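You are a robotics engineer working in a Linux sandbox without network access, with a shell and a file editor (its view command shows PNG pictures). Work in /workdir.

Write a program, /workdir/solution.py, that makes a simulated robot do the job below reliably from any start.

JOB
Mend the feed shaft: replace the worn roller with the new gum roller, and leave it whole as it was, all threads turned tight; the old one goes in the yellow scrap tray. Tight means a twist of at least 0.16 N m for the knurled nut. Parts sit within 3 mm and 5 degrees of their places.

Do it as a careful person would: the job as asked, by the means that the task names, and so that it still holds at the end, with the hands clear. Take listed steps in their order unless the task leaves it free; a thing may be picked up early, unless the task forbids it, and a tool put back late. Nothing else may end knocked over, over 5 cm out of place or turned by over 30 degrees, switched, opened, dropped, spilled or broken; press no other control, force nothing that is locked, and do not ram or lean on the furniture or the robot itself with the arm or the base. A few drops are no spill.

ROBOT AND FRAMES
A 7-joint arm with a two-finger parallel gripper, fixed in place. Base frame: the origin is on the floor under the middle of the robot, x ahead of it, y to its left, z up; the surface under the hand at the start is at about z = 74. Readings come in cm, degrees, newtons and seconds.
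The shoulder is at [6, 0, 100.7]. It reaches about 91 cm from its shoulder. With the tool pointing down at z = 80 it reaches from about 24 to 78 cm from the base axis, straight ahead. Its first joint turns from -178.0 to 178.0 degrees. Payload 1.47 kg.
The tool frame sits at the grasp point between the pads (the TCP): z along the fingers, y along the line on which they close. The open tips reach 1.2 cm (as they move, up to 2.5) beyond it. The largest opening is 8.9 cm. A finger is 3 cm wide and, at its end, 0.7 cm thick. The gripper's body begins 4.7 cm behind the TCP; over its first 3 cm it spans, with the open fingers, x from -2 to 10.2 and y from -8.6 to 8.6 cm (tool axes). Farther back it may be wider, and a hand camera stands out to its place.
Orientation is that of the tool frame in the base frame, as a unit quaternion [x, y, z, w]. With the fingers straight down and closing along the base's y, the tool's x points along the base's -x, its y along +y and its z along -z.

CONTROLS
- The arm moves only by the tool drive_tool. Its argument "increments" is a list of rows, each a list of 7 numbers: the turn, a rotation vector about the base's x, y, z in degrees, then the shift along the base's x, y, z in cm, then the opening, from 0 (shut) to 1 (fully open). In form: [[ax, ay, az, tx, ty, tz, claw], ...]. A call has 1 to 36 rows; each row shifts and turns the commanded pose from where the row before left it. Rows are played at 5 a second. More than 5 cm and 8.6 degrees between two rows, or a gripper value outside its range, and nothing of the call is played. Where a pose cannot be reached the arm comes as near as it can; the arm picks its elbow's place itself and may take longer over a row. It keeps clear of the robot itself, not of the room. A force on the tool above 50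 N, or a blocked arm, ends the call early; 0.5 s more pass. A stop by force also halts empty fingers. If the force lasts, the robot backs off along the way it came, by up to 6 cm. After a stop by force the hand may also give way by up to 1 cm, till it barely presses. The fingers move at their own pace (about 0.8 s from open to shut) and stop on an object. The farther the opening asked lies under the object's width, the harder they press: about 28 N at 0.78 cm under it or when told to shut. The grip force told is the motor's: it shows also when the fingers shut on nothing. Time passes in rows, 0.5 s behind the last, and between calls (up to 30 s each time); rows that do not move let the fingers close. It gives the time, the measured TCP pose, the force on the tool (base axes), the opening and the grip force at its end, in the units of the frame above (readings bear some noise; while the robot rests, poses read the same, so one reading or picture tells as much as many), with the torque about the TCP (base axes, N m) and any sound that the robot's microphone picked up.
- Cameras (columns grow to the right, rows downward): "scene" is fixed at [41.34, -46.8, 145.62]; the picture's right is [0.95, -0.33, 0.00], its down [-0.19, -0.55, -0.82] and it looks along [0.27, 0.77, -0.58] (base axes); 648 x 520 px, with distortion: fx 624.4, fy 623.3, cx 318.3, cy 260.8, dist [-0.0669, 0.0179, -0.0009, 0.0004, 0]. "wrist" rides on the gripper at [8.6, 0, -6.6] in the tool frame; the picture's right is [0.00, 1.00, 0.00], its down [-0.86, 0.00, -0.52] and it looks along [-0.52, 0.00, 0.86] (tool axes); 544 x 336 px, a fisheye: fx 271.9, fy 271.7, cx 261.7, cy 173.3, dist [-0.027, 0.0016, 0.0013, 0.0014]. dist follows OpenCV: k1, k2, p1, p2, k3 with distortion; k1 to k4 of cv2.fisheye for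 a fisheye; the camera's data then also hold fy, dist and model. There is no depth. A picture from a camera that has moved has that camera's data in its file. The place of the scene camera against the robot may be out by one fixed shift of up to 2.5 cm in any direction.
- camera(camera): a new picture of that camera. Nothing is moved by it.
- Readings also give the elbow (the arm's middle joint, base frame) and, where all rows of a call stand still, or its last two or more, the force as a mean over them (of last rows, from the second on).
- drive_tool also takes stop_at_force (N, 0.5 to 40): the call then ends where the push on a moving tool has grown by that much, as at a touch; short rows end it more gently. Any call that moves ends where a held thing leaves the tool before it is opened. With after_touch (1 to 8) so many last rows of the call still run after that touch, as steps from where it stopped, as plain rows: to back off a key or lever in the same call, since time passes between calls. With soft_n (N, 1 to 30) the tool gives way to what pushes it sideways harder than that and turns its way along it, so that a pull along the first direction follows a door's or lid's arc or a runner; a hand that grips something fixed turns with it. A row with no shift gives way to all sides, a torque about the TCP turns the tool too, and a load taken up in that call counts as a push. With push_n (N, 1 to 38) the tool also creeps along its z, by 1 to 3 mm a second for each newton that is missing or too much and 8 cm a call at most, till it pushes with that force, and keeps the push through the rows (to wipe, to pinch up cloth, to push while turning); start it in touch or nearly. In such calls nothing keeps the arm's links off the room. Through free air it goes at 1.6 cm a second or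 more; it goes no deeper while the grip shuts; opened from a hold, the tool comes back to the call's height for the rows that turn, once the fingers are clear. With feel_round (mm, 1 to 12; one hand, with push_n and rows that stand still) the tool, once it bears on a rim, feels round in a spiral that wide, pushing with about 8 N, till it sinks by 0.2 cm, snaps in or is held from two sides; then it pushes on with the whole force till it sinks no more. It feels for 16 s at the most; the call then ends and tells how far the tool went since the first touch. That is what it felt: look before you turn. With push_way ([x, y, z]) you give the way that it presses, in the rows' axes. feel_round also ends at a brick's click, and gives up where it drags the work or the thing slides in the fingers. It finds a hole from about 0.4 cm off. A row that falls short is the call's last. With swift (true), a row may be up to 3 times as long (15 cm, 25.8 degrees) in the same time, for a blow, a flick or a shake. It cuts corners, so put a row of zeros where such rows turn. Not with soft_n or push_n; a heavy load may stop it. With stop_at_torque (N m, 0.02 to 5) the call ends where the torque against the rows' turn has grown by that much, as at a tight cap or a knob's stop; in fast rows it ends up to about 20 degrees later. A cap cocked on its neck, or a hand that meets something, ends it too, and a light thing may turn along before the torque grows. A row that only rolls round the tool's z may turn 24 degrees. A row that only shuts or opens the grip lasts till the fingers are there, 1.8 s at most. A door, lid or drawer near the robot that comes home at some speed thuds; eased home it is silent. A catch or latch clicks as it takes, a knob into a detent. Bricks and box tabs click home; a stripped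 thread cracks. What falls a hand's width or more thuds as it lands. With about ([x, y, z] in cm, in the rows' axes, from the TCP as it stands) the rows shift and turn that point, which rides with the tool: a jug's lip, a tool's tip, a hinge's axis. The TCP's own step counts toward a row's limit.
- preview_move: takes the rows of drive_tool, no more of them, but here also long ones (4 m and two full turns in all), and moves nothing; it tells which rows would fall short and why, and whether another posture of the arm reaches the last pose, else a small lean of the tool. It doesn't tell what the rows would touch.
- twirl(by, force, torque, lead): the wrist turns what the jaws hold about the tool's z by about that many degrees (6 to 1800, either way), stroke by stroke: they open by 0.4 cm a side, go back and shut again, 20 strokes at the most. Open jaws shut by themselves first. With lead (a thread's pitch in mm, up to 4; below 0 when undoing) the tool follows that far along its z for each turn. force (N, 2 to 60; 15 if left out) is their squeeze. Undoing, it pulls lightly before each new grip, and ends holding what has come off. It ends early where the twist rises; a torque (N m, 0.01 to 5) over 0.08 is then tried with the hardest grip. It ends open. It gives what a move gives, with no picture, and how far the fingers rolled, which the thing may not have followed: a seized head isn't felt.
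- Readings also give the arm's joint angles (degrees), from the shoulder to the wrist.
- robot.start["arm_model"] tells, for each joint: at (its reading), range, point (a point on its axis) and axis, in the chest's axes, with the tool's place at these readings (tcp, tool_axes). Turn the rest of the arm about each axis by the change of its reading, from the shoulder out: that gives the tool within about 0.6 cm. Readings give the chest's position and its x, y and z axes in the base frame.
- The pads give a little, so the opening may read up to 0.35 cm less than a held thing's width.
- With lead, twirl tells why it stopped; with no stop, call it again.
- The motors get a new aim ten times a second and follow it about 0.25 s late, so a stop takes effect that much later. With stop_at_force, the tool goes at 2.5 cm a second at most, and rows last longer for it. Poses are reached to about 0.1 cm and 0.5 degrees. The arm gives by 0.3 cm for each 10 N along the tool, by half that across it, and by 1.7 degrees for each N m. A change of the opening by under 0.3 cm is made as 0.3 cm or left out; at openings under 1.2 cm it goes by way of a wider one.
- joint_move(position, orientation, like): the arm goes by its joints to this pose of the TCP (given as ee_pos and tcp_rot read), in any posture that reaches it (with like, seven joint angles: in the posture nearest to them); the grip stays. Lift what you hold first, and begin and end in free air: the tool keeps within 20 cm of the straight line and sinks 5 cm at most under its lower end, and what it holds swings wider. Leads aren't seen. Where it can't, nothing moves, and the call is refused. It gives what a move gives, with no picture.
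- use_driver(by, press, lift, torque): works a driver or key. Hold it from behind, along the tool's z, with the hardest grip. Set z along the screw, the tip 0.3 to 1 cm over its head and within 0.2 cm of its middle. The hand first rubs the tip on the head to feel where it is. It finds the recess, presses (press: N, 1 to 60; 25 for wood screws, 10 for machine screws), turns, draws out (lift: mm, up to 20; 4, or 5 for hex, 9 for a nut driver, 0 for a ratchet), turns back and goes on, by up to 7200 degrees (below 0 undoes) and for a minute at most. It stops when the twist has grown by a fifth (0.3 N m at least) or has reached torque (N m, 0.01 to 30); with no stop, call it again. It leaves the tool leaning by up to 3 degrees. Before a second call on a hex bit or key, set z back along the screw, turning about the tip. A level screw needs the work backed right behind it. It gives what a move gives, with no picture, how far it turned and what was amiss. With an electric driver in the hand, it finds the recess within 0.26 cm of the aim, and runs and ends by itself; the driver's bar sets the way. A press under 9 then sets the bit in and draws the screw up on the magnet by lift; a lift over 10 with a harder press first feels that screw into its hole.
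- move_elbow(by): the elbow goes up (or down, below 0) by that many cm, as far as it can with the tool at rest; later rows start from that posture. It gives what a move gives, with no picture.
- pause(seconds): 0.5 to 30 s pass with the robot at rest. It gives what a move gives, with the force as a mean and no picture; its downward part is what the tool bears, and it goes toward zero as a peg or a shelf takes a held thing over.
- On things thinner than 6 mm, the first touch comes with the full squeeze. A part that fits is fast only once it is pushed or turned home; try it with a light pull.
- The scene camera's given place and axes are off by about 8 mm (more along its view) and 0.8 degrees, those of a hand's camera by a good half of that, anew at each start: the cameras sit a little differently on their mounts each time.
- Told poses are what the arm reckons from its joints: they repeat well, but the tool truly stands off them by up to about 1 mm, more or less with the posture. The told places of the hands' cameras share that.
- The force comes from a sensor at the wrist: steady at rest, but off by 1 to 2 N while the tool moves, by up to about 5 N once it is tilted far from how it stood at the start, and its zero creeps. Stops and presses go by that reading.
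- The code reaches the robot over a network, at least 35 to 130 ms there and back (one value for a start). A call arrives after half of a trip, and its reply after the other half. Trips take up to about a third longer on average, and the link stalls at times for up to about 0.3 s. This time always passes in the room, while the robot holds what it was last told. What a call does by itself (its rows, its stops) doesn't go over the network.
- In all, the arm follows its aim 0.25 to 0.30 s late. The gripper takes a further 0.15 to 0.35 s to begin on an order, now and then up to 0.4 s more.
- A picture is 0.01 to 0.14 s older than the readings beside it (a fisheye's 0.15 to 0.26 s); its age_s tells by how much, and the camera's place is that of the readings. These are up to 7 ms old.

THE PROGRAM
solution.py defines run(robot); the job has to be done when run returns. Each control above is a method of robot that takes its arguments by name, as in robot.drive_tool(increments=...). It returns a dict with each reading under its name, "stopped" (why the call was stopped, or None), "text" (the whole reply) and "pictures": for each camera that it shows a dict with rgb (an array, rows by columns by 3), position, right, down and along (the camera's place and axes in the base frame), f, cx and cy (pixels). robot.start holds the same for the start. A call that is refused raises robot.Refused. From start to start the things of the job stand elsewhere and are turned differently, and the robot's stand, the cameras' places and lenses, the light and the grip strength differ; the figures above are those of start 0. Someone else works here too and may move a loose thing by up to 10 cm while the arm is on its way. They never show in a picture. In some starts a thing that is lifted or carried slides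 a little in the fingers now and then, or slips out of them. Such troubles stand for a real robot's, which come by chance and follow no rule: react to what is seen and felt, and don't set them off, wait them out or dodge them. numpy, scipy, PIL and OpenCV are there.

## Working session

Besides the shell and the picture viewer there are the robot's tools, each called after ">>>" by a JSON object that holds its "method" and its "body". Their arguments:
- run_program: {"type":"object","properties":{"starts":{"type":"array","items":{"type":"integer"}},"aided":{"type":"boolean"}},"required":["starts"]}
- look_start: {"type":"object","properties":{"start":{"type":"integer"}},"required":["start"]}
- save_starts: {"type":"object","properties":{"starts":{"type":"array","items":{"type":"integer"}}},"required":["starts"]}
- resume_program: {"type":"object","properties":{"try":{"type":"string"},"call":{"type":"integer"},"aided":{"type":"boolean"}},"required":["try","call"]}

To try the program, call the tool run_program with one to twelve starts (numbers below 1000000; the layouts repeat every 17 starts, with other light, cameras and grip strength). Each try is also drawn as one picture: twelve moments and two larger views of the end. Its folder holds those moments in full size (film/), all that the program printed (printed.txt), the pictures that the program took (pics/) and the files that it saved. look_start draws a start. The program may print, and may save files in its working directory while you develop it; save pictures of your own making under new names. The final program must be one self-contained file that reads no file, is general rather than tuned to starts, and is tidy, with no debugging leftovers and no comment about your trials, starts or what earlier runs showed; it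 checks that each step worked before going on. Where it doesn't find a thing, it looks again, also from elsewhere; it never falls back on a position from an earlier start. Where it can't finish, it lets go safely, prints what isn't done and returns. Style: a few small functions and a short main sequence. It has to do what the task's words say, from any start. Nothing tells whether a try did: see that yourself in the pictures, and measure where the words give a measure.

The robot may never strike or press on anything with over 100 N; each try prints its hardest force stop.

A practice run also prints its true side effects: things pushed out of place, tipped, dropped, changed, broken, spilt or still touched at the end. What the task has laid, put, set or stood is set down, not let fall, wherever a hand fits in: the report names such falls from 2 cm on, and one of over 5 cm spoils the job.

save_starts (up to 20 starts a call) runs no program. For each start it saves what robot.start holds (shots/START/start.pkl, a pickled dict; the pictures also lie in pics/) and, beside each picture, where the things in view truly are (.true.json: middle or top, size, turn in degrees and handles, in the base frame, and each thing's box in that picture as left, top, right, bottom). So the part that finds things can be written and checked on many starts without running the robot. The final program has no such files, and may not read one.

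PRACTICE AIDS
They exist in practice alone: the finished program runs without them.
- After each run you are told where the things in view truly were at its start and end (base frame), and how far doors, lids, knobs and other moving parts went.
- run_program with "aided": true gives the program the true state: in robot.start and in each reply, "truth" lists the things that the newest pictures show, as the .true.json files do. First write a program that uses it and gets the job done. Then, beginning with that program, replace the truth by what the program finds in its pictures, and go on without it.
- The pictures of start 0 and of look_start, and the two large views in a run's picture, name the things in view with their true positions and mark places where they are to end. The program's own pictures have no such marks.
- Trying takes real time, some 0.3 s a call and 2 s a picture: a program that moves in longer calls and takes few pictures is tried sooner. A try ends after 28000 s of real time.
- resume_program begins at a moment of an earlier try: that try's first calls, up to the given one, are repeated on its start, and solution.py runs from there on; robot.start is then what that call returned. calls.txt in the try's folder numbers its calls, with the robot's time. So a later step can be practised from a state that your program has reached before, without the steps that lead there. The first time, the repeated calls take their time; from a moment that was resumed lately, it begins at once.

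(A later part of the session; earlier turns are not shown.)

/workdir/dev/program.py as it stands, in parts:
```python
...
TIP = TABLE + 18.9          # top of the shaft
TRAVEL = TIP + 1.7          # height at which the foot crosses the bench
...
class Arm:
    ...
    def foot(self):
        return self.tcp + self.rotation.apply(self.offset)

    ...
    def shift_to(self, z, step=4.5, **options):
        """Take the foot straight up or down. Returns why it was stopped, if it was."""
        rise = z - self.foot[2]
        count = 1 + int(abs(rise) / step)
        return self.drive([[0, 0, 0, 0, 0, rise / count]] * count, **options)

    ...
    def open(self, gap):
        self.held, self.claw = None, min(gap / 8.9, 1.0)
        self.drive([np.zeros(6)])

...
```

```bash
cd /workdir && wc -l dev/program.py && sed -n 1,330p dev/program.py
```

```text
928 dev/program.py
"""Mend the feed shaft: strip it, scrap the worn roller, rebuild it with the new one, tighten the nut.

Lengths are in cm and angles in degrees. A hand pose is given by three things: the place of the
"foot" (the middle of the underside of the part that is held or about to be held), the "swing"
of the hand about the vertical, counted from the outward direction, and the "tilt" of the fingers.
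"""
from collections import namedtuple
from dataclasses import dataclass

import cv2
import numpy as np
from scipy.optimize import least_squares, linear_sum_assignment
from scipy.spatial.transform import Rotation

TABLE = 74.0
PLATE = TABLE + 1.0         # top of the plate under the shaft
LOW = TABLE + 4.0           # top of the block on the plate; higher things must never be touched
TIP = TABLE + 18.9          # top of the shaft
TRAVEL = TIP + 1.7          # height at which the foot crosses the bench
SHOULDER = np.array([6.0, 0.0, 100.7])
UP = np.array([0.0, 0.0, 1.0])
SWING = 45                  # usual swing: it keeps the last joint away from its ends
NUT_TORQUE = 0.25
PITCH_MM = 1.5
THREAD_START = TIP - 0.8    # underside of the nut when it rests on the first thread

# The part's axis crosses the fingertips at tool x = inset, at `rise` over its underside.
# Parts low on the shaft need tilted fingers, so that the shaft passes behind the palm.
Grip = namedtuple('Grip', 'tilt inset rise')
TOP_DOWN = Grip(0, 0, 0.2)
SPARE_TILTS = (0, 12, -20, 24, 35, -35, -55)
Patch = namedtuple('Patch', 'middle length breadth azimuth outline')
TIP_RINGS = [(0.43, 0), (1.56, -0.2)]
ROLLER_RINGS = [(0.62, 0), (1.2, 0), (2.3, -0.2)]


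class Trouble(Exception):
    """A step did not work."""


@dataclass(eq=False)
class Part:
    name: str
    width: float
    height: float
    seat: float             # its underside when it sits on the shaft
    grip: Grip
    rings: list             # circles seen on its top face: (radius, height against the top)
    shade: float            # brightness of its middle against the bench, as a logarithm
    red: bool = False
    foot: np.ndarray = None     # where it was last seen or put; None in the hand or when lost
    on_shaft: bool = True


def make_parts():
    """The parts on the shaft from the nut down to the worn roller, and the new roller."""
    upright, tilted = Grip(0, 0, 1.0), Grip(35, 0.3, 1.0)
    return [
        Part('knurled nut', 3.2, 1.4, TABLE + 17.3, TOP_DOWN, [(0.54, 0), (1.56, -0.12)], -0.9),
        Part('timing pulley', 4.2, 2.0, TABLE + 15.2, TOP_DOWN, [(0.62, 0), (2.1, 0)], 0.5),
        Part('bearing', 3.2, 1.1, TABLE + 14.1, TOP_DOWN, [(0.62, 0), (0.92, 0), (1.34, 0), (1.6, 0)], -0.2),
        Part('gum roller', 4.6, 2.8, TABLE + 11.3, upright, ROLLER_RINGS, 0.3, red=True),
        Part('grooved pulley', 3.7, 1.8, TABLE + 9.5, Grip(35, 1.0, 0.5), [(0.62, 0), (1.85, 0)], 0.85),
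        Part('worn roller', 4.6, 2.8, TABLE + 6.7, tilted, ROLLER_RINGS, 0.4),
        Part('new roller', 4.6, 2.8, TABLE + 6.7, tilted, ROLLER_RINGS, 0.3, red=True, on_shaft=False),
    ]


# ---------------------------------------------------------------- geometry

def at(point, z):
    return np.array([point[0], point[1], z], float)


def apart(a, b):
    """Horizontal distance between points."""
    return np.linalg.norm(np.asarray(a)[..., :2] - np.asarray(b)[..., :2], axis=-1)


def heading(point):
    return np.degrees(np.arctan2(point[1] - SHOULDER[1], point[0] - SHOULDER[0]))


def beside(point, inward, left):
    """The point shifted toward the robot and to its left."""
    return point + Rotation.from_euler('z', heading(point), degrees=True).apply([-inward, left, 0])


def hand_rotation(azimuth, tilt):
    return Rotation.from_euler('ZY', [azimuth, 180 - tilt], degrees=True)


def spare_grip(tilt):
    """A grip that only has to shift a part about on the bench."""
    return Grip(tilt, tilt / 50, 0.6)


def foot_offset(part, grip):
    """The foot of a gripped part in the tool frame."""
    fingertip = np.sqrt(5.5 ** 2 - (part.width / 2 - 0.9) ** 2) - 3.0
    return [grip.inset, 0, fingertip] + hand_rotation(0, grip.tilt).inv().apply(-grip.rise * UP)


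def hand_pose(foot, swing, tilt, offset):
    rotation = hand_rotation(heading(foot) + swing, tilt)
    return foot - rotation.apply(offset), rotation


def reachable(tcp, rotation):
    x, y, z = rotation.inv().apply(tcp - SHOULDER)
    return 25 < np.hypot(np.hypot(x, y) - 7.6, z - 24.7) < 64.2


def grid(centre, half, step):
    ticks = np.arange(-round(half / step), round(half / step) + 1) * step
    x, y = np.meshgrid(ticks, ticks, indexing='ij')
    return np.dstack([x, y, 0 * x]) + centre


def best_place(places, scores):
    return places.reshape(-1, 3)[scores.argmax()], float(scores.max())


# ---------------------------------------------------------------- pictures

def project(pic, points):
    """Pixel columns and rows of points given in the base frame."""
    axes = np.c_[pic['right'], pic['down'], pic['along']]
    x, y, z = np.moveaxis((points - pic['position']) @ axes, -1, 0)
    k = pic['dist']
    if pic['model'] == 'fisheye':
        r = np.hypot(x, y) + 1e-9
        angle = np.arctan2(r, z)
        u, v = np.array([x, y]) / r * angle * np.polyval([*k[3::-1], 1], angle ** 2)
    else:
        x, y = np.clip(np.array([x, y]) / np.maximum(z, 1e-3), -1, 1)
        u, v = np.array([x, y]) * np.polyval([k[4], k[1], k[0], 1], x * x + y * y)
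    return np.array([pic['f'] * u + pic['cx'], pic['fy'] * v + pic['cy']])


def corrected(pic, error):
    """The picture with its camera shifted by error[:3] and turned by error[3:], in its own axes."""
    axes = np.c_[pic['right'], pic['down'], pic['along']]
    right, down, along = (axes @ Rotation.from_rotvec(error[3:], degrees=True).as_matrix()).T
    return dict(pic, position=pic['position'] + axes @ error[:3], right=right, down=down, along=along)


def in_view(pic, points):
    pixels = project(pic, points).T
    return bool(np.all((pixels > 3) & (pixels + 4 < pic['rgb'].shape[1::-1])))


def colours(pic, points):
    """The colours seen at a 2-D array of points; near black outside the picture."""
    rgb = cv2.remap(np.float32(pic['rgb']), *np.float32(project(pic, points)), cv2.INTER_CUBIC)
    return np.maximum(rgb, 0) + 8


def is_red(rgb, ratio=1.6):
    return rgb[..., 0] > ratio * rgb[..., 1:].max(axis=-1)


def is_yellow(rgb):
    r, g, b = np.moveaxis(rgb, -1, 0)
    return (g > 1.75 * b) & (r > 0.85 * g) & (r < 1.6 * g)


def blueness(rgb):
    return np.log(rgb[..., 2] / rgb[..., 0])


def ring_scores(pic, rings, centre, span, step):
    """For a level grid of places: how well the picture's edges follow the rings laid round each."""
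    places, total = grid(centre, span, step), 0
    for radius, height in rings:
        offsets = grid([0, 0, 0], radius + 0.3, step) @ [1, 1j, 0]
        band = np.exp(-0.5 * ((abs(offsets) - radius) / max(step, 0.06)) ** 2)
        radial = band / band.sum() * np.exp(2j * np.angle(offsets))
        margin = len(radial) // 2
        view = colours(pic, grid(centre + height * UP, (len(places) // 2 + margin) * step, step))
        view = cv2.GaussianBlur(np.sqrt(view), (0, 0), max(0.05 / step, 0.7))
        gx, gy = np.gradient(view, step, axis=(0, 1))
        edges = ((gx + 1j * gy) ** 2).sum(axis=2)
        near = np.ones((2 * round(0.12 / step) + 1,) * 2)
        edges /= cv2.dilate(np.float32(abs(edges)), near) + 30
        for half in (np.real, np.imag):
            score = cv2.filter2D(np.float32(half(edges)), -1, np.float32(half(radial)))
            total = total + score[margin:-margin, margin:-margin] / len(rings)
    return places, total


def refine(pic, rings, centre):
    """The exact middle of rings whose place is roughly known."""
    return best_place(*ring_scores(pic, rings, centre, 0.2, 0.025))[0]


def find_tip(pic, centre, span):
    """Place and score of the shaft's tip: a light dot in the even, dark face of the nut."""
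    places = grid(at(centre, TIP), span + 1.5, 0.05)
    light = np.log(colours(pic, places).mean(axis=2))
    radius = apart(grid([0, 0, 0], 1.3, 0.05), [0, 0])
    dot, face = np.exp(-0.5 * (radius / 0.25) ** 2), abs(radius - 0.95) < 0.3

    def mean(image, weights):
        return cv2.filter2D(image, -1, np.float32(weights / weights.sum()))

    level = mean(light, face)
    spread = np.sqrt(np.maximum(mean(light ** 2, face) - level ** 2, 0))
    scores = np.minimum(mean(light, dot) - level, 0.5) - 1.5 * spread
    return best_place(places, np.where(apart(places, centre) < span, scores, -1))


def find_level(pic, part, axis, low, high):
    """Height and score of the part's underside, for a part known to lie on a vertical axis."""
    levels = np.arange(low, high, 0.1)
    scores = [ring_scores(pic, part.rings, at(axis, z + part.height), 0.05, 0.05)[1].max() for z in levels]
    return levels[np.argmax(scores)], max(scores)


def find_stack(pic):
    """Place and score of the best match to the full shaft: dark nut, red roller, brown roller."""
    places = grid([55, 0, TABLE], 70, 0.5)
    toward = (pic['position'] - places) * [1, 1, 0]
    toward /= np.linalg.norm(toward, axis=2, keepdims=True) + 1e-9

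    def side(radius, height, across):
        return np.array([colours(pic, places + np.sqrt(max(radius ** 2 - s * s, 0)) * toward
                                 + s * np.cross(toward, UP) + height * UP) for s in across])

    red = np.mean([is_red(side(2.3, h, (-1.6, 0, 1.6))) for h in (12.2, 13.2)], axis=(0, 1))
    narrow = np.mean(~is_red(side(0, 12.7, (-3.2, 3.2))), axis=0)
    dark = np.mean(side(1.6, 18, (-0.8, 0, 0.8)).max(axis=-1) < 0.6 * np.median(pic['rgb']), axis=0)
    worn = side(2.3, 7.8, (-0.8, 0.8))
    brown = np.mean(~is_red(worn) & (blueness(worn) < 0), axis=0)
    return best_place(places, cv2.blur(red * narrow * (1 + dark) * (1 + brown) / 4, (3, 3)))


def largest_patch(mask, places):
    """The rectangle round the largest patch of a mask over a grid of places, or None."""
    mask = cv2.morphologyEx(np.uint8(mask), cv2.MORPH_OPEN, np.ones((3, 3)))
    outlines = cv2.findContours(mask, cv2.RETR_EXTERNAL, cv2.CHAIN_APPROX_SIMPLE)[0]
    if not outlines:
        return None
    columns, rows = max(outlines, key=cv2.contourArea)[:, 0].T
    outline = places[rows, columns]
    middle, sides, angle = cv2.minAreaRect(np.float32(outline[:, :2]).copy())
    return Patch(at(middle, TABLE), max(sides), min(sides), angle + 90 * (sides[1] > sides[0]), outline)


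def find_tray(pic, centre):
    """The yellow tray, or None if it is not wholly in view."""
    places = grid(at(centre, TABLE + 1.7), 50, 0.25)
    tray = largest_patch(is_yellow(colours(pic, places)), places)
    if tray and 13.5 < tray.length < 20 and 9.5 < tray.breadth < 16 and in_view(pic, tray.outline):
        return tray
    return None


def over_tray(pic, spot):
    """Whether a place lies well inside the tray, at the height of its floor and of its rim."""
    square = grid(spot, 3, 0.2)
    views = [is_yellow(colours(pic, square + height * UP)) for height in (0, 2.5)]
    return all(view[apart(square, spot) < 3].mean() > 0.9 for view in views)


def bare_places(pics, places):
    """Which places of a grid show the colour of the bench or of the tray in any of the pictures."""
    views = [np.float32(cv2.medianBlur(np.uint8(np.minimum(colours(pic, places), 255)), 3)) for pic in pics]
    blue = np.max([blueness(view) for view in views], axis=0)
    bare = (blue > np.percentile(blue, 80) - 0.25) | np.any([is_yellow(view) for view in views], axis=0)
    return cv2.medianBlur(np.uint8(bare), 5)


# ---------------------------------------------------------------- the arm

class Arm:
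    """Moves the foot point, keeps the latest readings and watches the part in the fingers."""

    def __init__(self, robot):
        self.robot = robot
        self.state = robot.start
        self.offset = np.zeros(3)
        self.claw = 1.0
        self.held = None
        self.camera_error = np.zeros(6)

    @property
    def tcp(self):
        return np.array(self.state['ee_pos'], float)

    @property
    def rotation(self):
        return Rotation.from_quat(self.state['tcp_rot'])

    @property
    def foot(self):
        return self.tcp + self.rotation.apply(self.offset)

    @property
    def gap(self):
        return self.state['gripper_width']

    @property
    def gripping(self):
        return self.claw == 0 and self.gap > 1.8

    def angles(self):
        """Azimuth and tilt of the hand; the last joint tells which full turn the azimuth is in."""
        x_axis, y_axis, z_axis = self.rotation.as_matrix().T
        rough = heading(self.tcp) + 180 - self.state['joint angles'][6]
        azimuth = np.degrees(np.arctan2(-y_axis[0], y_axis[1]))
        return rough + (azimuth - rough + 180) % 360 - 180, np.degrees(np.arctan2(-x_axis[2], -z_axis[2]))

    def look(self):
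        return corrected(self.robot.camera(camera='wrist')['pictures']['wrist'], self.camera_error)

    def drive(self, rows, **options):
        """Play rows of turn and shift. Returns why they were stopped, if they were."""
        for first in range(0, len(rows), 36):
            increments = [[*map(float, row), self.claw] for row in rows[first:first + 36]]
            self.state = self.robot.drive_tool(increments=increments, **options)
            if self.held and abs(self.gap - self.held.width) > 0.5:
                raise Trouble(f'the {self.held.name} is not properly in the fingers')
            if self.state['stopped']:
                return self.state['stopped']
        return ''

    def move(self, foot, swing, tilt, within=0.4):
        """Go straight to a pose and correct until it is reached. Below the shaft's tip, stop at any touch."""
        tcp, rotation = hand_pose(foot, swing, tilt, self.offset)
```

```bash
cd /workdir && sed -n 330,640p dev/program.py
```

```text
        tcp, rotation = hand_pose(foot, swing, tilt, self.offset)
        guard = {'stop_at_force': 8} if foot[2] < TIP else {}
        for attempt in range(4):
            start, end = np.array(self.angles()), np.array([heading(foot) + swing, tilt])
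            count = 1 + int(max(np.linalg.norm(tcp - self.tcp) / 4.5, np.linalg.norm(end - start) / 6.5))
            turns = [self.rotation] + [hand_rotation(*a) for a in np.linspace(start, end, count + 1)[1:]]
            rows = [[*(b * a.inv()).as_rotvec(degrees=True), *(tcp - self.tcp) / count]
                    for a, b in zip(turns, turns[1:])]
            if self.drive(rows + [np.zeros(6)], **guard):
                raise Trouble('a move was stopped')
            miss = np.linalg.norm(self.foot - foot)
            if apart(self.foot, foot) < within and miss < 0.4:
                return
            if miss > 1:
                self.state = self.robot.move_elbow(by=30)
        if miss > 0.5:
            raise Trouble('the arm cannot reach a pose')

    def shift_to(self, z, step=4.5, **options):
        """Take the foot straight up or down. Returns why it was stopped, if it was."""
        rise = z - self.foot[2]
        count = 1 + int(abs(rise) / step)
        return self.drive([[0, 0, 0, 0, 0, rise / count]] * count, **options)

    def travel(self, foot, swing, tilt, offset=None):
        """Go to a pose up, over and down, so as to clear the shaft. Wide swings are made near the robot."""
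        if self.foot[2] < TRAVEL - 0.3 and self.shift_to(TRAVEL):
            raise Trouble('the hand is caught')
        if offset is not None:
            self.offset = offset
        old_swing = self.angles()[0] - heading(self.foot)
        if abs(swing - old_swing) > 60:
            near = beside(at(self.foot, TRAVEL + 2), apart(self.foot, SHOULDER) - 54, 0)
            self.move(near, old_swing, 0)
            self.move(near, swing, 0)
        if foot[2] < TRAVEL:
            self.move(at(foot, TRAVEL), swing, tilt)
        self.move(foot, swing, tilt)

    def open(self, gap):
        self.held, self.claw = None, min(gap / 8.9, 1.0)
        self.drive([np.zeros(6)])

    def finds(self, part):
        """Shut the fingers and tell whether they stand as wide as the part."""
        self.claw = 0.0
        self.drive([np.zeros(6)] * 2)
        return abs(self.gap - part.width) < 0.3

    def close(self, part):
        """Grip the part where it stands and note how it sits in the hand."""
        if not self.finds(part):
            raise Trouble(f'the fingers missed the {part.name}')
        self.offset = self.rotation.inv().apply(part.foot - self.tcp) * [1, 0, 1]
        self.held, part.foot = part, None

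    def twirl(self, nut, by, torque):
        """Turn the nut along its thread. Returns why the turning stopped, if it did."""
        self.state = self.robot.twirl(by=by, force=25, torque=torque, lead=float(np.sign(by)) * PITCH_MM)
        self.held, self.claw = None, min(self.gap / 8.9, 1.0)
        if self.gap < nut.width - 0.3:
            raise Trouble('the nut is not between the fingers')
        return self.state['stopped'] or ''


# ---------------------------------------------------------------- the bench

class Bench:
    """Where things are, and which places and hand poses are free."""

    def __init__(self, parts, shaft, pics):
        self.parts, self.shaft = parts, shaft
        self.tray = None
        self.places = grid(at(shaft, TABLE), 50, 0.5)
        self.bare = bare_places(pics, self.places)
        self.top = cv2.morphologyEx(self.bare, cv2.MORPH_CLOSE, cv2.getStructuringElement(cv2.MORPH_ELLIPSE, (29, 29)))
        self.blocked = []   # parking places that turned out to be taken
        self.tried = []     # (place, tilt, swing) of the approaches made since the last good grip

    def lookup(self, chart, places):
        """The values of one of the bench's charts at the places of another grid."""
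        rows, columns, _ = np.moveaxis(np.float32(places - self.places[0, 0]) / 0.5, -1, 0)
        return cv2.remap(chart, columns.copy(), rows.copy(), cv2.INTER_NEAREST) > 0

    def loose(self, without):
        return [p for p in self.parts if p is not without and p.foot is not None and not p.on_shaft]

    def columns(self, without):
        """Obstacles as upright columns (x, y, top, radius). Unknown things count as steep mounds."""
        places, depth = self.places[::3, ::3], cv2.distanceTransform(1 - self.bare, cv2.DIST_L2, 3)[::3, ::3] * 0.5
        tops = np.where(apart(places, self.shaft) < 9, PLATE, TABLE + 2.5 * depth)
        mounds = np.dstack([places[..., :2], tops, 0 * depth + 0.7])[(depth > 0) & (depth < 12)]
        rim = [[x, y, 3.4] for x in range(-7, 8) for y in range(-5, 6) if abs(x) == 7 or abs(y) == 5]
        walls = self.tray.middle + Rotation.from_euler('z', self.tray.azimuth, degrees=True).apply(rim)
        stand = [[*at(self.shaft, top), radius] for top, radius in ((LOW, 3.2), (TABLE + 6.7, 1.7), (TIP, 0.8))]
        parts = [[*(p.foot + p.height * UP), p.width / 2] for p in self.parts if p is not without and p.foot is not None]
        return np.vstack([mounds, *stand, *parts, *[[*wall, 0.6] for wall in walls],
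                          *[[*at(place, TABLE + 3), 2.5] for place in self.blocked]])

    @staticmethod
    def hand_balls(part, grip, foot, swing):
        """The hand about a part as balls (x, y, z, radius): tips, knuckles, body, wrist and camera."""
        jaw = part.width / 2 + 0.8
        balls = np.array([[0, side * y, z, r] for side in (-1, 1) for y, z, r in
                          ((jaw, 1, 1.4), (jaw + 1.3, -2, 1.8), (jaw + 2.3, -6, 2.4))]
                         + [[0, 0, -9.5, 5.6], [0, 0, -16, 5.2], [0, 0, -24, 7], [8.6, 0, -7.6, 2.2], [5.5, 0, -10, 1.5]])
        tcp, rotation = hand_pose(foot, swing, grip.tilt, foot_offset(part, grip))
        return np.c_[tcp + rotation.apply(balls[:, :3]), balls[:, 3]]

    def clearance(self, part, grip, foot, swing, columns):
        """Least gap between the hand and the obstacles; -inf for a pose out of reach or against a tall thing."""
        poses = [hand_pose(at(foot, z), swing, grip.tilt, foot_offset(part, grip)) for z in (TABLE, TRAVEL)]
        if not all(reachable(*pose) for pose in poses):
            return -np.inf
        balls = self.hand_balls(part, grip, foot, swing)[:, None]
        above = np.maximum(balls[..., 2] - columns[:, 2], 0)
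        gaps = np.hypot(apart(balls, columns), above) - balls[..., 3] - columns[:, 3]
        return gaps.min() if gaps[:, columns[:, 2] > LOW].min() > 0.2 else -np.inf

    def best_grip(self, part, grips, merit):
        """The grip and swing for a loose part with the highest merit(room, grip, swing); fresh ones first."""
        columns = self.columns(without=part)
        options = [(self.clearance(part, grip, part.foot, swing, columns), grip, swing)
                   for grip in grips for swing in range(25, 340, 10)]
        room, grip, swing = max(options, key=lambda option: merit(*option) - 1.5 * self.tries(part, *option[1:]))
        if room == -np.inf:
            raise Trouble(f'the hand cannot get at the {part.name}')
        return grip, swing

    def tries(self, part, grip, swing):
        return sum(apart(place, part.foot) < 2 and tilt == grip.tilt and abs(old_swing - swing) < 25
                   for place, tilt, old_swing in self.tried)

    def choose_grip(self, part):
        """For a part that lies flat: its own grip if it is off the plate and there is room, else the roomiest."""
        grips = [*map(spare_grip, SPARE_TILTS)] + [part.grip] * bool(apart(part.foot, self.shaft) > 9)
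        return self.best_grip(part, grips, lambda room, grip, swing: min(room, 1.5) + (grip is part.grip and room > 0.3)
                              - abs(grip.tilt) / 200 - abs(swing - SWING) / 1000)

    def choose_grip_across(self, part, azimuth):
        """For a part on edge: a grip that closes along the given azimuth."""
        return self.best_grip(part, [*map(spare_grip, SPARE_TILTS)], lambda room, grip, swing: 2 * min(room, 0.5)
                              - abs(grip.tilt) / 200 - abs((heading(part.foot) + swing - azimuth) % 180 - 90) / 10)

    def free_spot(self, part, grips):
        """The nearest bare place for a part with room for each of the grips, and for fetching the new roller."""
        columns, new = self.columns(without=part), self.parts[-1]
        taken = columns
        if new in self.loose(without=part):
            new_grip, swing = self.choose_grip(new)
            balls = self.hand_balls(new, new_grip, new.foot, swing)
            taken = np.vstack([columns, balls[balls[:, 2] - balls[:, 3] < TABLE + 5]])
        spots = grid(at(self.shaft, TABLE), 36, 1.5).reshape(-1, 3)
        for spot in sorted(spots, key=lambda s: apart(s, beside(self.shaft, 8, -4))):
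            if (np.min(apart(taken, spot) - taken[:, 3]) > 6.2
                    and all(self.clearance(part, grip, spot, SWING, columns) > 1.5 for grip in grips)):
                return spot
        raise Trouble('there is no free place on the bench')


# ---------------------------------------------------------------- finding things

LOOKOUTS = [(10, 11), (10, -11), (10, -32), (10, 32), (22, 0)]


def overview(arm, centre, inward, left):
    """A picture from high above, looking straight down."""
    arm.travel(at(beside(centre, inward, left), TABLE + 34), 180, -30)
    return arm.look()


def stack_guesses(arm):
    """Likely places of the shaft: from the start pictures first, then from a look round."""
    guesses = [find_stack(pic) for pic in arm.robot.start['pictures'].values()]
    yield from (place for place, score in sorted(guesses, key=lambda g: -g[1]) if score > 0.4)
    for bearing in np.radians([0, -40, 40]):
        centre = SHOULDER + 52 * np.array([np.cos(bearing), np.sin(bearing), 0])
        place, score = find_stack(overview(arm, centre, 10, 0))
        if score > 0.3:
            yield place


def unwind(arm, place):
    """Take the plain posture: elbow up and the last joint mid-range."""
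    tcp, rotation = hand_pose(at(beside(place, 10, 11), TABLE + 34), 180, -30, np.zeros(3))
    try:
        arm.state = arm.robot.joint_move(position=tcp.tolist(), orientation=rotation.as_quat().tolist(),
                                         like=[float(heading(tcp)), 0, 0, 90, 0, 70, 0])
    except arm.robot.Refused:
        arm.state = arm.robot.move_elbow(by=30)


def find_shaft(arm):
    """The shaft's tip, confirmed in two overviews, and those overviews."""
    for guess in stack_guesses(arm):
        unwind(arm, guess)
        pics = [overview(arm, guess, *lookout) for lookout in LOOKOUTS[:2]]
        (first, score1), (second, score2) = [find_tip(pic, guess, 12) for pic in pics]
        if min(score1, score2) > 0.15 and apart(first, second) < 3:
            return (first + second) / 2, pics
    raise Trouble('the shaft was not found')


def calibrate(arm, tip):
    """Find the tip's exact place and the wrist camera's mounting error from views all round the tip."""
    pics = []
    for swing, inward, height in ((180, 7, 6), (225, 0, 4), (135, 6, 9), (90, 0, 4), (SWING, 5, 10), (SWING, 0, 4)):
        arm.move(beside(tip, inward, 0) + height * UP, swing, 0)
        pics.append(arm.look())

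    def misfit(x, pixels):
        misses = [project(corrected(pic, x[2:]), at(x, TIP)) - seen for pic, seen in zip(pics, pixels)]
        return np.r_[np.ravel(misses) / 0.7, x[2:] / [0.4, 0.4, 1.0, 0.4, 0.4, 0.4]]

    pixels = [project(pic, find_tip(pic, tip, 3)[0]) for pic in pics]
    x = least_squares(misfit, np.r_[tip[:2], np.zeros(6)], args=(pixels,), loss='soft_l1').x
    views = [corrected(pic, x[2:]) for pic in pics]
    pixels = [project(view, refine(view, TIP_RINGS, at(x, TIP))) for view in views]
    x = least_squares(misfit, x, args=(pixels,), loss='soft_l1').x
    if np.median(abs(misfit(x, pixels)[:-6])) > 3:
        raise Trouble('the views of the shaft do not agree')
    arm.camera_error = x[2:]
    return at(x, TIP)


def spot_part(pic, bench, part, centre, span):
    """Foot and score of the best match to a part lying flat at the centre's height, clear of known things."""
    places, scores = ring_scores(pic, part.rings, centre + part.height * UP, span, 0.1 if span < 15 else 0.15)
    scores *= bench.lookup(bench.top, places) if centre[2] < PLATE else apart(places, bench.shaft) < 7
    for place in [bench.shaft, *[other.foot for other in bench.loose(without=part)]]:
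        scores[apart(places, place) < 3] = 0
    for _ in range(8):
        top, score = best_place(places, scores)
        square = grid(top, part.width / 2, 0.2)
        face = colours(pic, square)[abs(apart(square, top) - 0.38 * part.width) < 0.2]
        if (is_red(face, 1.5).mean() > 0.5) == part.red:
            return at(top, centre[2]), score
        scores[apart(places, top) < 1.5] = 0
    return centre, 0


def covered(pics, bench, places):
    """Which places of a grid were bare at first and are now hidden in all the pictures."""
    was_bare = bench.lookup(cv2.erode(bench.bare, np.ones((3, 3))), places)
    return np.uint8(was_bare & (bare_places(pics, places) == 0) & (abs(apart(places, SHOULDER) - 54) < 26))


def lumps(pics, bench):
    """Middle and radius of each thing that has come to lie on the bench, in whatever pose."""
    places = grid(at(bench.shaft, TABLE + 1), 48, 0.2)
    depth = cv2.distanceTransform(covered(pics, bench, places), cv2.DIST_L2, 5) * 0.2
    while depth.max() > 0.3:
        place, radius = best_place(places, depth)
        depth[apart(places, place) < radius + 1.3] = 0
        yield at(place, TABLE), radius


def likeness(pics, part, place, radius):
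    """How well a lump fits a part: by rings, size, shade and colour, and by the part's last known place."""
    top = place + part.height * UP
    square = grid(top, 4, 0.2)
    out, views = apart(square, top), [colours(pic, square) for pic in pics]
    clearest = np.argsort([np.mean((blueness(view) > 0.2) | is_yellow(view)) for view in views])[-2:]
    view = np.mean([views[i] for i in clearest], axis=0)
    rings = np.mean([ring_scores(pics[i], part.rings, top, 0.8, 0.1)[1].max() for i in clearest])
    shade = np.log(np.percentile(view[out < 1.3].mean(axis=1), 75) / np.median(view[out > 3].mean(axis=1)))
    red = is_red(view[out < 2.3], 1.5).mean() > 0.2
    way = 0 if part.foot is None else min(apart(place, part.foot), 10)
    return (rings - 0.1 * abs(radius + 0.3 - part.width / 2) - 0.2 * abs(shade - part.shade)
            - 0.5 * (red != part.red) - 0.02 * way)


def overviews(arm, bench, taken=()):
    """Pictures from one lookout after another, beginning with those already taken."""
    yield from taken
    for lookout in LOOKOUTS[len(taken):]:
        yield overview(arm, bench.shaft, *lookout)


def take_stock(arm, bench, lost):
    """Look the bench over and note afresh where each loose part is. The lost one may also be on the plate."""
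    pics = list(overviews(arm, bench))
    parts, found = [part for part in bench.parts if not part.on_shaft], list(lumps(pics, bench))
    fits = np.reshape([likeness(pics, part, *lump) for part in parts for lump in found], (len(parts), -1))
    pairs = zip(*linear_sum_assignment(fits, maximize=True))
    placed = {parts[row]: found[column][0] for row, column in pairs if fits[row, column] > -0.4}
    for part, foot in placed.items():
        part.foot = foot
    if lost not in placed:
        matches = [spot_part(pic, bench, lost, at(bench.shaft, PLATE), 7) for pic in pics]
        foot, score = max(matches, key=lambda match: match[1])
        if score < 0.2:
            raise Trouble(f'the {lost.name} was not found')
        lost.foot = foot


def search_roller(pics, bench, roller):
    """Where on the whole bench the new roller stands."""
    best, best_score = None, 0.28
    for count, pic in enumerate(pics, 1):
        foot, score = spot_part(pic, bench, roller, at(bench.shaft, TABLE), 45)
        if score > best_score:
            best, best_score = foot, score
        if best_score > 0.38 and count > 1:
            break
    if best is None:
        raise Trouble(f'the {roller.name} was not found')
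    return best


def search_tray(pics, bench):
```

```bash
cd /workdir && sed -n 640,960p dev/program.py
```

```text
def search_tray(pics, bench):
    for pic in pics:
        tray = find_tray(pic, bench.shaft)
        if tray:
            return tray
    raise Trouble('the scrap tray was not found')


def survey(arm, parts):
    """Find the shaft, the tray, the new roller and the free part of the bench."""
    tip, pics = find_shaft(arm)
    shaft = calibrate(arm, tip)
    pics = [corrected(pic, arm.camera_error) for pic in pics]
    bench, new = Bench(parts, shaft, pics), parts[-1]
    for part in parts[:-1]:
        part.foot = at(shaft, part.seat)
    bench.tray = search_tray(overviews(arm, bench, pics), bench)
    new.foot = search_roller(overviews(arm, bench, pics), bench, new)
    bench.bare[apart(bench.places, new.foot) < 3.8] = 1
    return bench


def sight(arm, bench, part):
    """Where a part is seen lying flat, on the bench or the plate, from close by; or None."""
    pic = arm.look()
    matches = [spot_part(pic, bench, part, at(part.foot, level), 12) for level in (TABLE, PLATE)]
    foot, score = max(matches, key=lambda match: match[1])
    return at(refine(pic, part.rings, foot + part.height * UP), foot[2]) if score > 0.26 else None


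def level_on_shaft(arm, bench, part):
    """Height of the part's underside on the shaft as seen from above, or None if it is not there."""
    level, score = find_level(arm.look(), part, bench.shaft, part.seat - 0.6, TIP + 0.3)
    return level if score > 0.2 else None


# ---------------------------------------------------------------- handling parts

def grasp(arm, part, swing, tilt, slack=0.0):
    """Come down round a part from just above it and grip it. Slack allows for a part that lies askew."""
    arm.open(part.width + 1.6 + slack)
    arm.move(at(part.foot, TRAVEL if part.on_shaft else TABLE + 4.5), swing, tilt, within=0.1)
    if not arm.shift_to(part.foot[2], step=0.5, stop_at_force=6):
        arm.move(part.foot, swing, tilt, within=0.08)
    if arm.foot[2] > part.foot[2] + 0.6 + slack:
        raise Trouble(f'the hand met something on its way to the {part.name}')
    arm.close(part)


def unscrew(arm, bench, nut):
    """Turn the nut until it comes off its thread in the fingers."""
    for _ in range(8):
        if 'come off' in arm.twirl(nut, -1800, 0.6):
            arm.held, arm.claw = nut, 0.0
            arm.offset = arm.rotation.inv().apply(at(bench.shaft, arm.foot[2]) - arm.tcp)
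            return
    raise Trouble('the nut does not come off')


def take_off(arm, bench, part):
    """Draw the topmost part off the shaft."""
    arm.travel(at(bench.shaft, TRAVEL), SWING, part.grip.tilt, foot_offset(part, part.grip))
    grasp(arm, part, SWING, part.grip.tilt)
    if part is bench.parts[0]:
        unscrew(arm, bench, part)
    for force in (15, 25, 30):
        if not arm.shift_to(TRAVEL, step=0.5, stop_at_force=force):
            part.on_shaft = False
            return
    raise Trouble(f'the {part.name} sticks on the shaft')


def set_down(arm, part, spot, tilt):
    """Lower the held part until it stands on what is under it, and let go."""
    arm.move(at(spot, TABLE + 5), SWING, tilt)
    if not arm.shift_to(TABLE - 2, step=0.25, stop_at_force=3) or arm.foot[2] > TABLE + 2:
        arm.shift_to(TABLE + 8)
        raise Trouble(f'the {part.name} did not come to rest where it should')
    part.foot = at(arm.foot, TABLE)
    arm.open(arm.gap + 1.0)
    arm.shift_to(TABLE + 8)


def park(arm, bench, part, *grips):
    """Stand the held part where there is room for the grips, after a look that the place is still free."""
    grips = grips or [part.grip]
    for _ in range(5):
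        spot, tilt = bench.free_spot(part, grips), grips[0].tilt
        arm.travel(at(spot, TABLE + 11.5 - max(tilt, 0) / 10), SWING, tilt)
        blue = blueness(colours(arm.look(), grid(spot, 2.6, 0.2)))
        if tilt < 0 or np.mean(blue < np.percentile(blue, 90) - 0.35) < 0.1:
            return set_down(arm, part, spot, tilt)
        bench.blocked.append(spot)
    raise Trouble(f'there is no place for the {part.name}')


def scrap(arm, bench, part):
    """Stand the held part in the middle of the tray, after a look that the tray is still there."""
    for _ in range(4):
        spot = bench.tray.middle + hand_rotation(heading(bench.tray.middle) + SWING, 0).apply([0.8, 0, 0])
        arm.travel(at(spot, TABLE + 7.5), SWING, part.grip.tilt)
        if over_tray(arm.look(), spot):
            return set_down(arm, part, spot, part.grip.tilt)
        bench.tray = search_tray(overviews(arm, bench), bench)
    raise Trouble('the tray was not seen standing still')


def approach(arm, bench, part, grip, swing):
    """Bring the hand over a loose part."""
    bench.tried.append((part.foot, grip.tilt, swing))
    arm.open(part.width + 1.6)
    arm.travel(at(part.foot, TABLE + part.height + 10), swing, grip.tilt, foot_offset(part, grip))


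def pick_up(arm, bench, part, grip, swing, slack=0.0):
    grasp(arm, part, swing, grip.tilt, slack)
    bench.tried.clear()
    arm.shift_to(TABLE + 6)


def lay_flat(arm, bench, part, place):
    """Put down flat a fallen part that leans on the plate or stands on its rim."""
    places = grid(at(place, TABLE + 1.5), 4, 0.1)
    hidden = covered([overview(arm, place, 4, 0)], bench, places)
    for other in bench.loose(without=part):
        hidden[apart(places, other.foot) < other.width / 2 + 0.5] = 0
    lump = largest_patch(hidden, places)
    if not lump or lump.length < part.width / 2:
        bench.bare[apart(bench.places, place) < 2] = 0
        raise Trouble(f'the {part.name} is not where it seemed to be')
    part.foot, on_rim = lump.middle, apart(lump.middle, bench.shaft) > 9
    grip, swing = bench.choose_grip_across(part, lump.azimuth)
    approach(arm, bench, part, grip, swing)
    pick_up(arm, bench, part, grip, swing, slack=0.8)
    park(arm, bench, part, spare_grip(grip.tilt + on_rim * (55 if grip.tilt < 0 else -55)))


def close_in(arm, bench, part):
    """Follow a loose part until two looks agree that it lies flat in one place. Returns grip and swing, or None."""
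    for _ in range(3):
        grip, swing = bench.choose_grip(part)
        approach(arm, bench, part, grip, swing)
        far = sight(arm, bench, part)
        if far is None:
            break
        expected, part.foot = part.foot, far
        if apart(far, expected) < 1.5:
            arm.move(far + (part.height + 5) * UP, swing, grip.tilt)
            near = sight(arm, bench, part)
            if near is not None and apart(near, far) < 0.5:
                part.foot = (near + far) / 2
                return grip, swing
    return None


def fetch(arm, bench, part):
    """Get the part into the hand with its own grip, from the shaft or from the bench."""
    if part.on_shaft:
        return take_off(arm, bench, part)
    for _ in range(4):
        choice = part.foot is not None and len(bench.tried) < 3 and close_in(arm, bench, part)
        if not choice:
            take_stock(arm, bench, part)
            place, choice = part.foot, close_in(arm, bench, part)
        if not choice:
            lay_flat(arm, bench, part, place)
            continue
        pick_up(arm, bench, part, *choice)
        if choice[0] is part.grip:
            return
        park(arm, bench, part, choice[0])
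    raise Trouble(f'there is no room to grip the {part.name}')


def find_bore(arm, bench, part):
    """Lower the held part onto the shaft's tip and feel round until it sinks over it."""
    ahead = hand_rotation(heading(bench.shaft) + SWING, 0).apply([-1, 0, 0])
    for shift in (0, 0.6, -0.6):
        arm.travel(at(bench.shaft + shift * ahead, TRAVEL), SWING, part.grip.tilt)
        felt = arm.drive([np.zeros(6)] * 2, push_n=8, push_way=[0, 0, -1], feel_round=6)
        if 'sank' in felt or arm.foot[2] < TIP - 2:
            return
    raise Trouble(f'the {part.name} does not go over the tip')


def leave_seated(arm, bench, part):
    """Let go of a part on its seat, rise, and see that it has stayed there."""
    part.foot, part.on_shaft = at(bench.shaft, part.seat), True
    arm.open(part.width + 1.6)
    arm.shift_to(TRAVEL)
    level = level_on_shaft(arm, bench, part)
    if level is not None and level > part.seat + 0.5:
        raise Trouble(f'the {part.name} is not on its seat')


def thread_on(arm, bench, part):
    """Put the held part on the shaft and lead it down to its seat."""
    find_bore(arm, bench, part)
    for force in (10, 14, 18, 22, 22, 26, 26, 26):
        arm.shift_to(part.seat - 0.5, step=0.25, soft_n=1.5, stop_at_force=force)
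        if arm.foot[2] < part.seat + 1.1:
            return leave_seated(arm, bench, part)
    raise Trouble(f'the {part.name} does not slide down to its seat')


def turn_over(arm, bench, nut):
    """Turn the held nut the other way up: onto its rim and on over, with a fresh grip for each step."""
    steps = [spare_grip(-55), spare_grip(-25)]
    park(arm, bench, nut, nut.grip, *steps, spare_grip(35))
    for grip in steps:
        spot = nut.foot
        approach(arm, bench, nut, grip, SWING)
        pick_up(arm, bench, nut, grip, SWING)
        set_down(arm, nut, spot, 35)


def screw_on(arm, bench, nut):
    """Start the held nut on its thread and turn it down until it is tight. Upside down, it would slip past."""
    find_bore(arm, bench, nut)
    nut.foot, nut.on_shaft = at(bench.shaft, nut.seat), True
    arm.open(nut.width + 0.8)
    arm.shift_to(THREAD_START + 0.3)
    if not arm.finds(nut):
        arm.open(nut.width + 1.6)
        take_off(arm, bench, nut)
        turn_over(arm, bench, nut)
        raise Trouble('the nut did not take its thread')
    tight = any('torque' in arm.twirl(nut, 1800, NUT_TORQUE) for _ in range(6))
    if not tight or not -0.15 < arm.foot[2] - nut.seat < 0.75:
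        raise Trouble('the nut is not tight on its seat')
    leave_seated(arm, bench, nut)


def put_aside(arm, bench, part):
    """After trouble: put down whatever is held, and see whether the part is on the shaft."""
    arm.held = None
    arm.drive([np.zeros(6)] * 3)
    if arm.gripping:
        if apart(arm.foot, bench.shaft) > 1 or arm.foot[2] > TIP - 0.4:
            part.foot, part.on_shaft = None, False
            return park(arm, bench, part, spare_grip(round(arm.angles()[1])))
        arm.shift_to(part.seat - 0.5, step=0.25, soft_n=1.5, stop_at_force=15)
    arm.open(part.width + 1.6)
    if part.on_shaft or part.foot is None:
        arm.travel(at(bench.shaft, TRAVEL), SWING, 0, foot_offset(part, TOP_DOWN))
        level = level_on_shaft(arm, bench, part)
        part.on_shaft = level is not None
        part.foot = at(bench.shaft, level if level > part.seat + 0.5 else part.seat) if part.on_shaft else None


def bring(arm, bench, part, deliver):
    """Fetch a part and deliver it, starting over when that goes wrong."""
    for attempt in range(7):
        try:
            if attempt:
                put_aside(arm, bench, part)
                if deliver is thread_on and part.on_shaft and part.foot[2] == part.seat:
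                    return
            fetch(arm, bench, part)
            return deliver(arm, bench, part)
        except Trouble as trouble:
            print(f'Trouble: {trouble}.')
    raise Trouble(f'the {part.name} could not be handled')


def withdraw(arm):
    """Lower anything still held until it is borne, let go, and take the hand clear."""
    arm.held = None
    if arm.gripping:
        arm.shift_to(TABLE - 1, step=0.3, stop_at_force=4)
    arm.open(arm.gap + 1.0)
    arm.shift_to(max(TRAVEL, arm.foot[2]))
    arm.drive([[0, 0, 0, *(beside(arm.tcp, 4, 0) - arm.tcp + 2 * UP)]] * 3)


def run(robot):
    arm, parts = Arm(robot), make_parts()
    nut, *upper, worn, new = parts
    steps = [(part, park) for part in (nut, *upper)] + [(worn, scrap)]
    steps += [(part, thread_on) for part in (new, *reversed(upper))] + [(nut, screw_on)]
    try:
        bench = survey(arm, parts)
        while steps:
            bring(arm, bench, *steps[0])
            steps.pop(0)
        print('Done: the roller is replaced and the nut is tight.')
    except (Trouble, robot.Refused) as trouble:
        print(f'Stopped: {trouble}. Not done:', '; '.join(f'{do.__name__} {part.name}' for part, do in steps))
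    withdraw(arm)
```

```bash
cd /workdir && python3 - <<'E'
p='dev/program.py'
s=open(p).read()
old="""        if 'sank' in felt or arm.foot[2] < TIP - 2:
            return
"""
new="""        if 'sank' in felt or arm.foot[2] < TIP - 0.5 or arm.shift_to(TRAVEL, step=0.3, stop_at_force=15):
            return
"""
assert old in s
s=s.replace(old,new)
open(p,'w').write(s)
E
cat dev/hook.py; cat dev/rep.sh; cat dev/short.sh; ls runs | tail -12; awk '{ if (length($0)>120) print FILENAME": "FNR": "length($0) }' dev/program.py
```

```text
# ================= development hook =================
import pickle as _pk, time as _tm, traceback as _tb, functools as _ft
_LOG = open('log.txt', 'w'); _PICS = []; _CTX = []; _ST = {}
def _w(*a):
    print(*a, file=_LOG); _LOG.flush()
def _fmt(v):
    if isinstance(v, Part): return v.name
    if isinstance(v, (Arm, Bench)): return ''
    if isinstance(v, dict): return 'pic%s' % v.get('no', '')
    if isinstance(v, np.ndarray): return str(np.round(v, 2).tolist()) if v.size < 10 else 'arr'
    if isinstance(v, (float, np.floating)): return '%.2f' % v
    if isinstance(v, (tuple, list)): return '(' + ','.join(_fmt(x) for x in v) + ')'
    if callable(v): return v.__name__
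    return str(v)
_KNOWN = {'the tool went since the first touch', 'stopped', 'text', 'time', 'ee_pos', 'tcp_rot', 'wrist_force', 'torque', 'gripper_width', 'finger_force', 'joint angles', 'elbow', "joints allow a turn about the tool's z of", 'chest position', 'chest axes', 'truth', 'pictures', 'mean force', 'taken'}
class _Proxy:
    def __init__(s, r): s._r = r; s.start = r.start; s.Refused = r.Refused; s.n = 0; s.last = r.start
    def __getattr__(s, name):
        def call(**kw):
            s.n += 1
            try: r = getattr(s._r, name)(**kw)
            except s.Refused as e:
                _w(f'#{s.n} {name} REFUSED {e}'); raise
            arm = _ST.get('arm')
            if name == 'camera':
                pic = r['pictures'][kw['camera']]; pic['no'] = len(_PICS)
                _PICS.append(dict(pic=dict(pic, rgb=cv2.imencode('.png', pic['rgb'])[1]), ctx=list(_CTX), truth=r.get('truth'), err=arm.camera_error.copy(), foot=arm.foot, state={k: s.last[k] for k in ('ee_pos', 'tcp_rot', 'gripper_width')}, call=s.n))
                tr = ''
                if r.get('truth') and _ST.get('part'):
                    key = _ST['part'].name.replace('new', 'gum')
                    tr = [(t['centre'], t['tilt']) for t in r['truth'] if key in t['name'] and 'centre' in t and t['centre'][2] != 78.5]
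                _w(f'#{s.n} camera pic{len(_PICS) - 1}', tr)
                return r
            if 'ee_pos' in r: s.last = r
            inc = kw.pop('increments', None)
            what = f'{len(inc)}r {np.round(np.sum(inc, 0)[3:6], 2).tolist()}' if inc else ''
            foot = np.array(r['ee_pos']) + Rotation.from_quat(r['tcp_rot']).apply(arm.offset)
            z = Rotation.from_quat(r['tcp_rot']).as_matrix()
            _w(f"#{s.n} t{r['time']} {name[:5]} {what} {kw if name != 'joint_move' and kw else ''} foot{np.round(foot, 2).tolist()} lean{np.degrees(np.arcsin(z[2, 1])):.1f},{np.degrees(np.arctan2(-z[2, 0], -z[2, 2])):.1f} F{r.get('mean force', r['wrist_force'])} w{r['gripper_width']} q{np.round(r['joint angles']).astype(int).tolist()}".replace(', ', ','),
               (r['stopped'] or '')[:110], {k: v for k, v in r.items() if k not in _KNOWN and not k.startswith('stopped')} or '')
            return r
        return call
def _trace(f):
    @_ft.wraps(f)
    def g(*a, **k):
        for v in a:
            if isinstance(v, Arm): _ST['arm'] = v
            if isinstance(v, Bench): _ST['bench'] = v
            if isinstance(v, Part) and f.__name__ == 'bring': _ST['part'] = v
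        args = ' '.join(x for x in (_fmt(v) for v in a) if x)
        quiet = f.__name__ in _QUIET
        if not quiet: _w('>' * (len(_CTX) + 1), f.__name__, args)
        _CTX.append(f.__name__ + ' ' + args); t = _tm.process_time()
        try: r = f(*a, **k)
        except Exception as e:
            _w('!!', f.__name__, repr(e)); raise
        finally: _CTX.pop()
        if f.__name__ == 'take_stock': _w('  stock', [(p.name, _fmt(p.foot)) for p in a[1].parts if not p.on_shaft])
        if r is not None: _w('  =', f.__name__, args if quiet else '', '->', _fmt(r), '(%.1fs)' % (_tm.process_time() - t))
        if f.__name__ == 'calibrate': _w('  camera error', _fmt(a[0].camera_error))
        return r
    return g
_QUIET = ('choose_grip_across', 'over_tray', 'find_tip', 'find_level', 'find_stack', 'find_tray', 'spot_part', 'choose_grip', 'free_spot')
for _n, _f in list(globals().items()):
    if callable(_f) and getattr(_f, '__code__', None) and not _n.startswith('_') and (_n in _QUIET or _f.__code__.co_varnames[:1] == ('arm',)) and _n not in ('stack_guesses', 'overviews'):
        globals()[_n] = _trace(_f)
Bench.choose_grip_across = _trace(Bench.choose_grip_across); Bench.choose_grip = _trace(Bench.choose_grip); Bench.free_spot = _trace(Bench.free_spot)
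_run = run
def run(robot):
    p = _Proxy(robot)
    try: (globals().get('_main') or _run)(p)
    except Exception as e: print("CRASH", repr(e)); _w(_tb.format_exc())
    b = _ST.get('bench')
    _pk.dump(dict(pics=_PICS, bench=b and dict(shaft=b.shaft, tray=b.tray and tuple(b.tray), bare=b.bare, top=b.top)), open('log.pkl', 'wb'))
# summary of a batch: injections with the resulting pose, troubles, last printed line
for d in /workdir/runs/$1_*; do echo "== ${d##*/} $(grep -m1 '= calibrate' $d/log.txt | grep -o '\[.*\]') calls $(grep -c '^#' $d/log.txt)"
awk '/^INJECT/{k=$0} /camera pic/{last=$0} /INJECTED/ && k!=""{sub(/.*camera /,"",last); print "  inj " k " " last; k=""; next} /^!!/&&!/INJECTED/{m=$0; sub(/^!! [a-z_]* /,"",m); if(m!=p) print "    " NR, $2, m; p=m; next} /^>>* lay_flat/{print "    " NR, "lay_flat"} /^#/{p=""}' $d/log.txt | sed "s/Trouble('the //; s/')//" | cut -c1-130 | head -${2:-16}
tail -1 $d/printed.txt | cut -c1-90; done
sed -E "s/'stop_at_force'/saf/; s/out of reach, approached as far as the arm can/OOR/; s/stopped in row ([0-9]+): the force on the tool changed.*/STOP\1/; s/ drive / /; s/\[0.0,0.0,([-0-9.]+)\]/dz\1/; s/ \([0-9.]+s\)//; s/'soft_n': 1.5,/soft /; s/ +$//" | cut -c1-${1:-170}
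018_start53
018_start54
018_start56
018_start57
018_start59
018_start60
019_start63
019_start68
019_start70
019_start73
019_start74
019_start77
dev/program.py: 425: 121
dev/program.py: 435: 122
```

```bash
cd /workdir && cp dev/program.py dev/program_020.py && cat dev/program.py dev/hook.py > solution.py && python3 -c "import ast;ast.parse(open('solution.py').read())"
```

```text
(no output)
```

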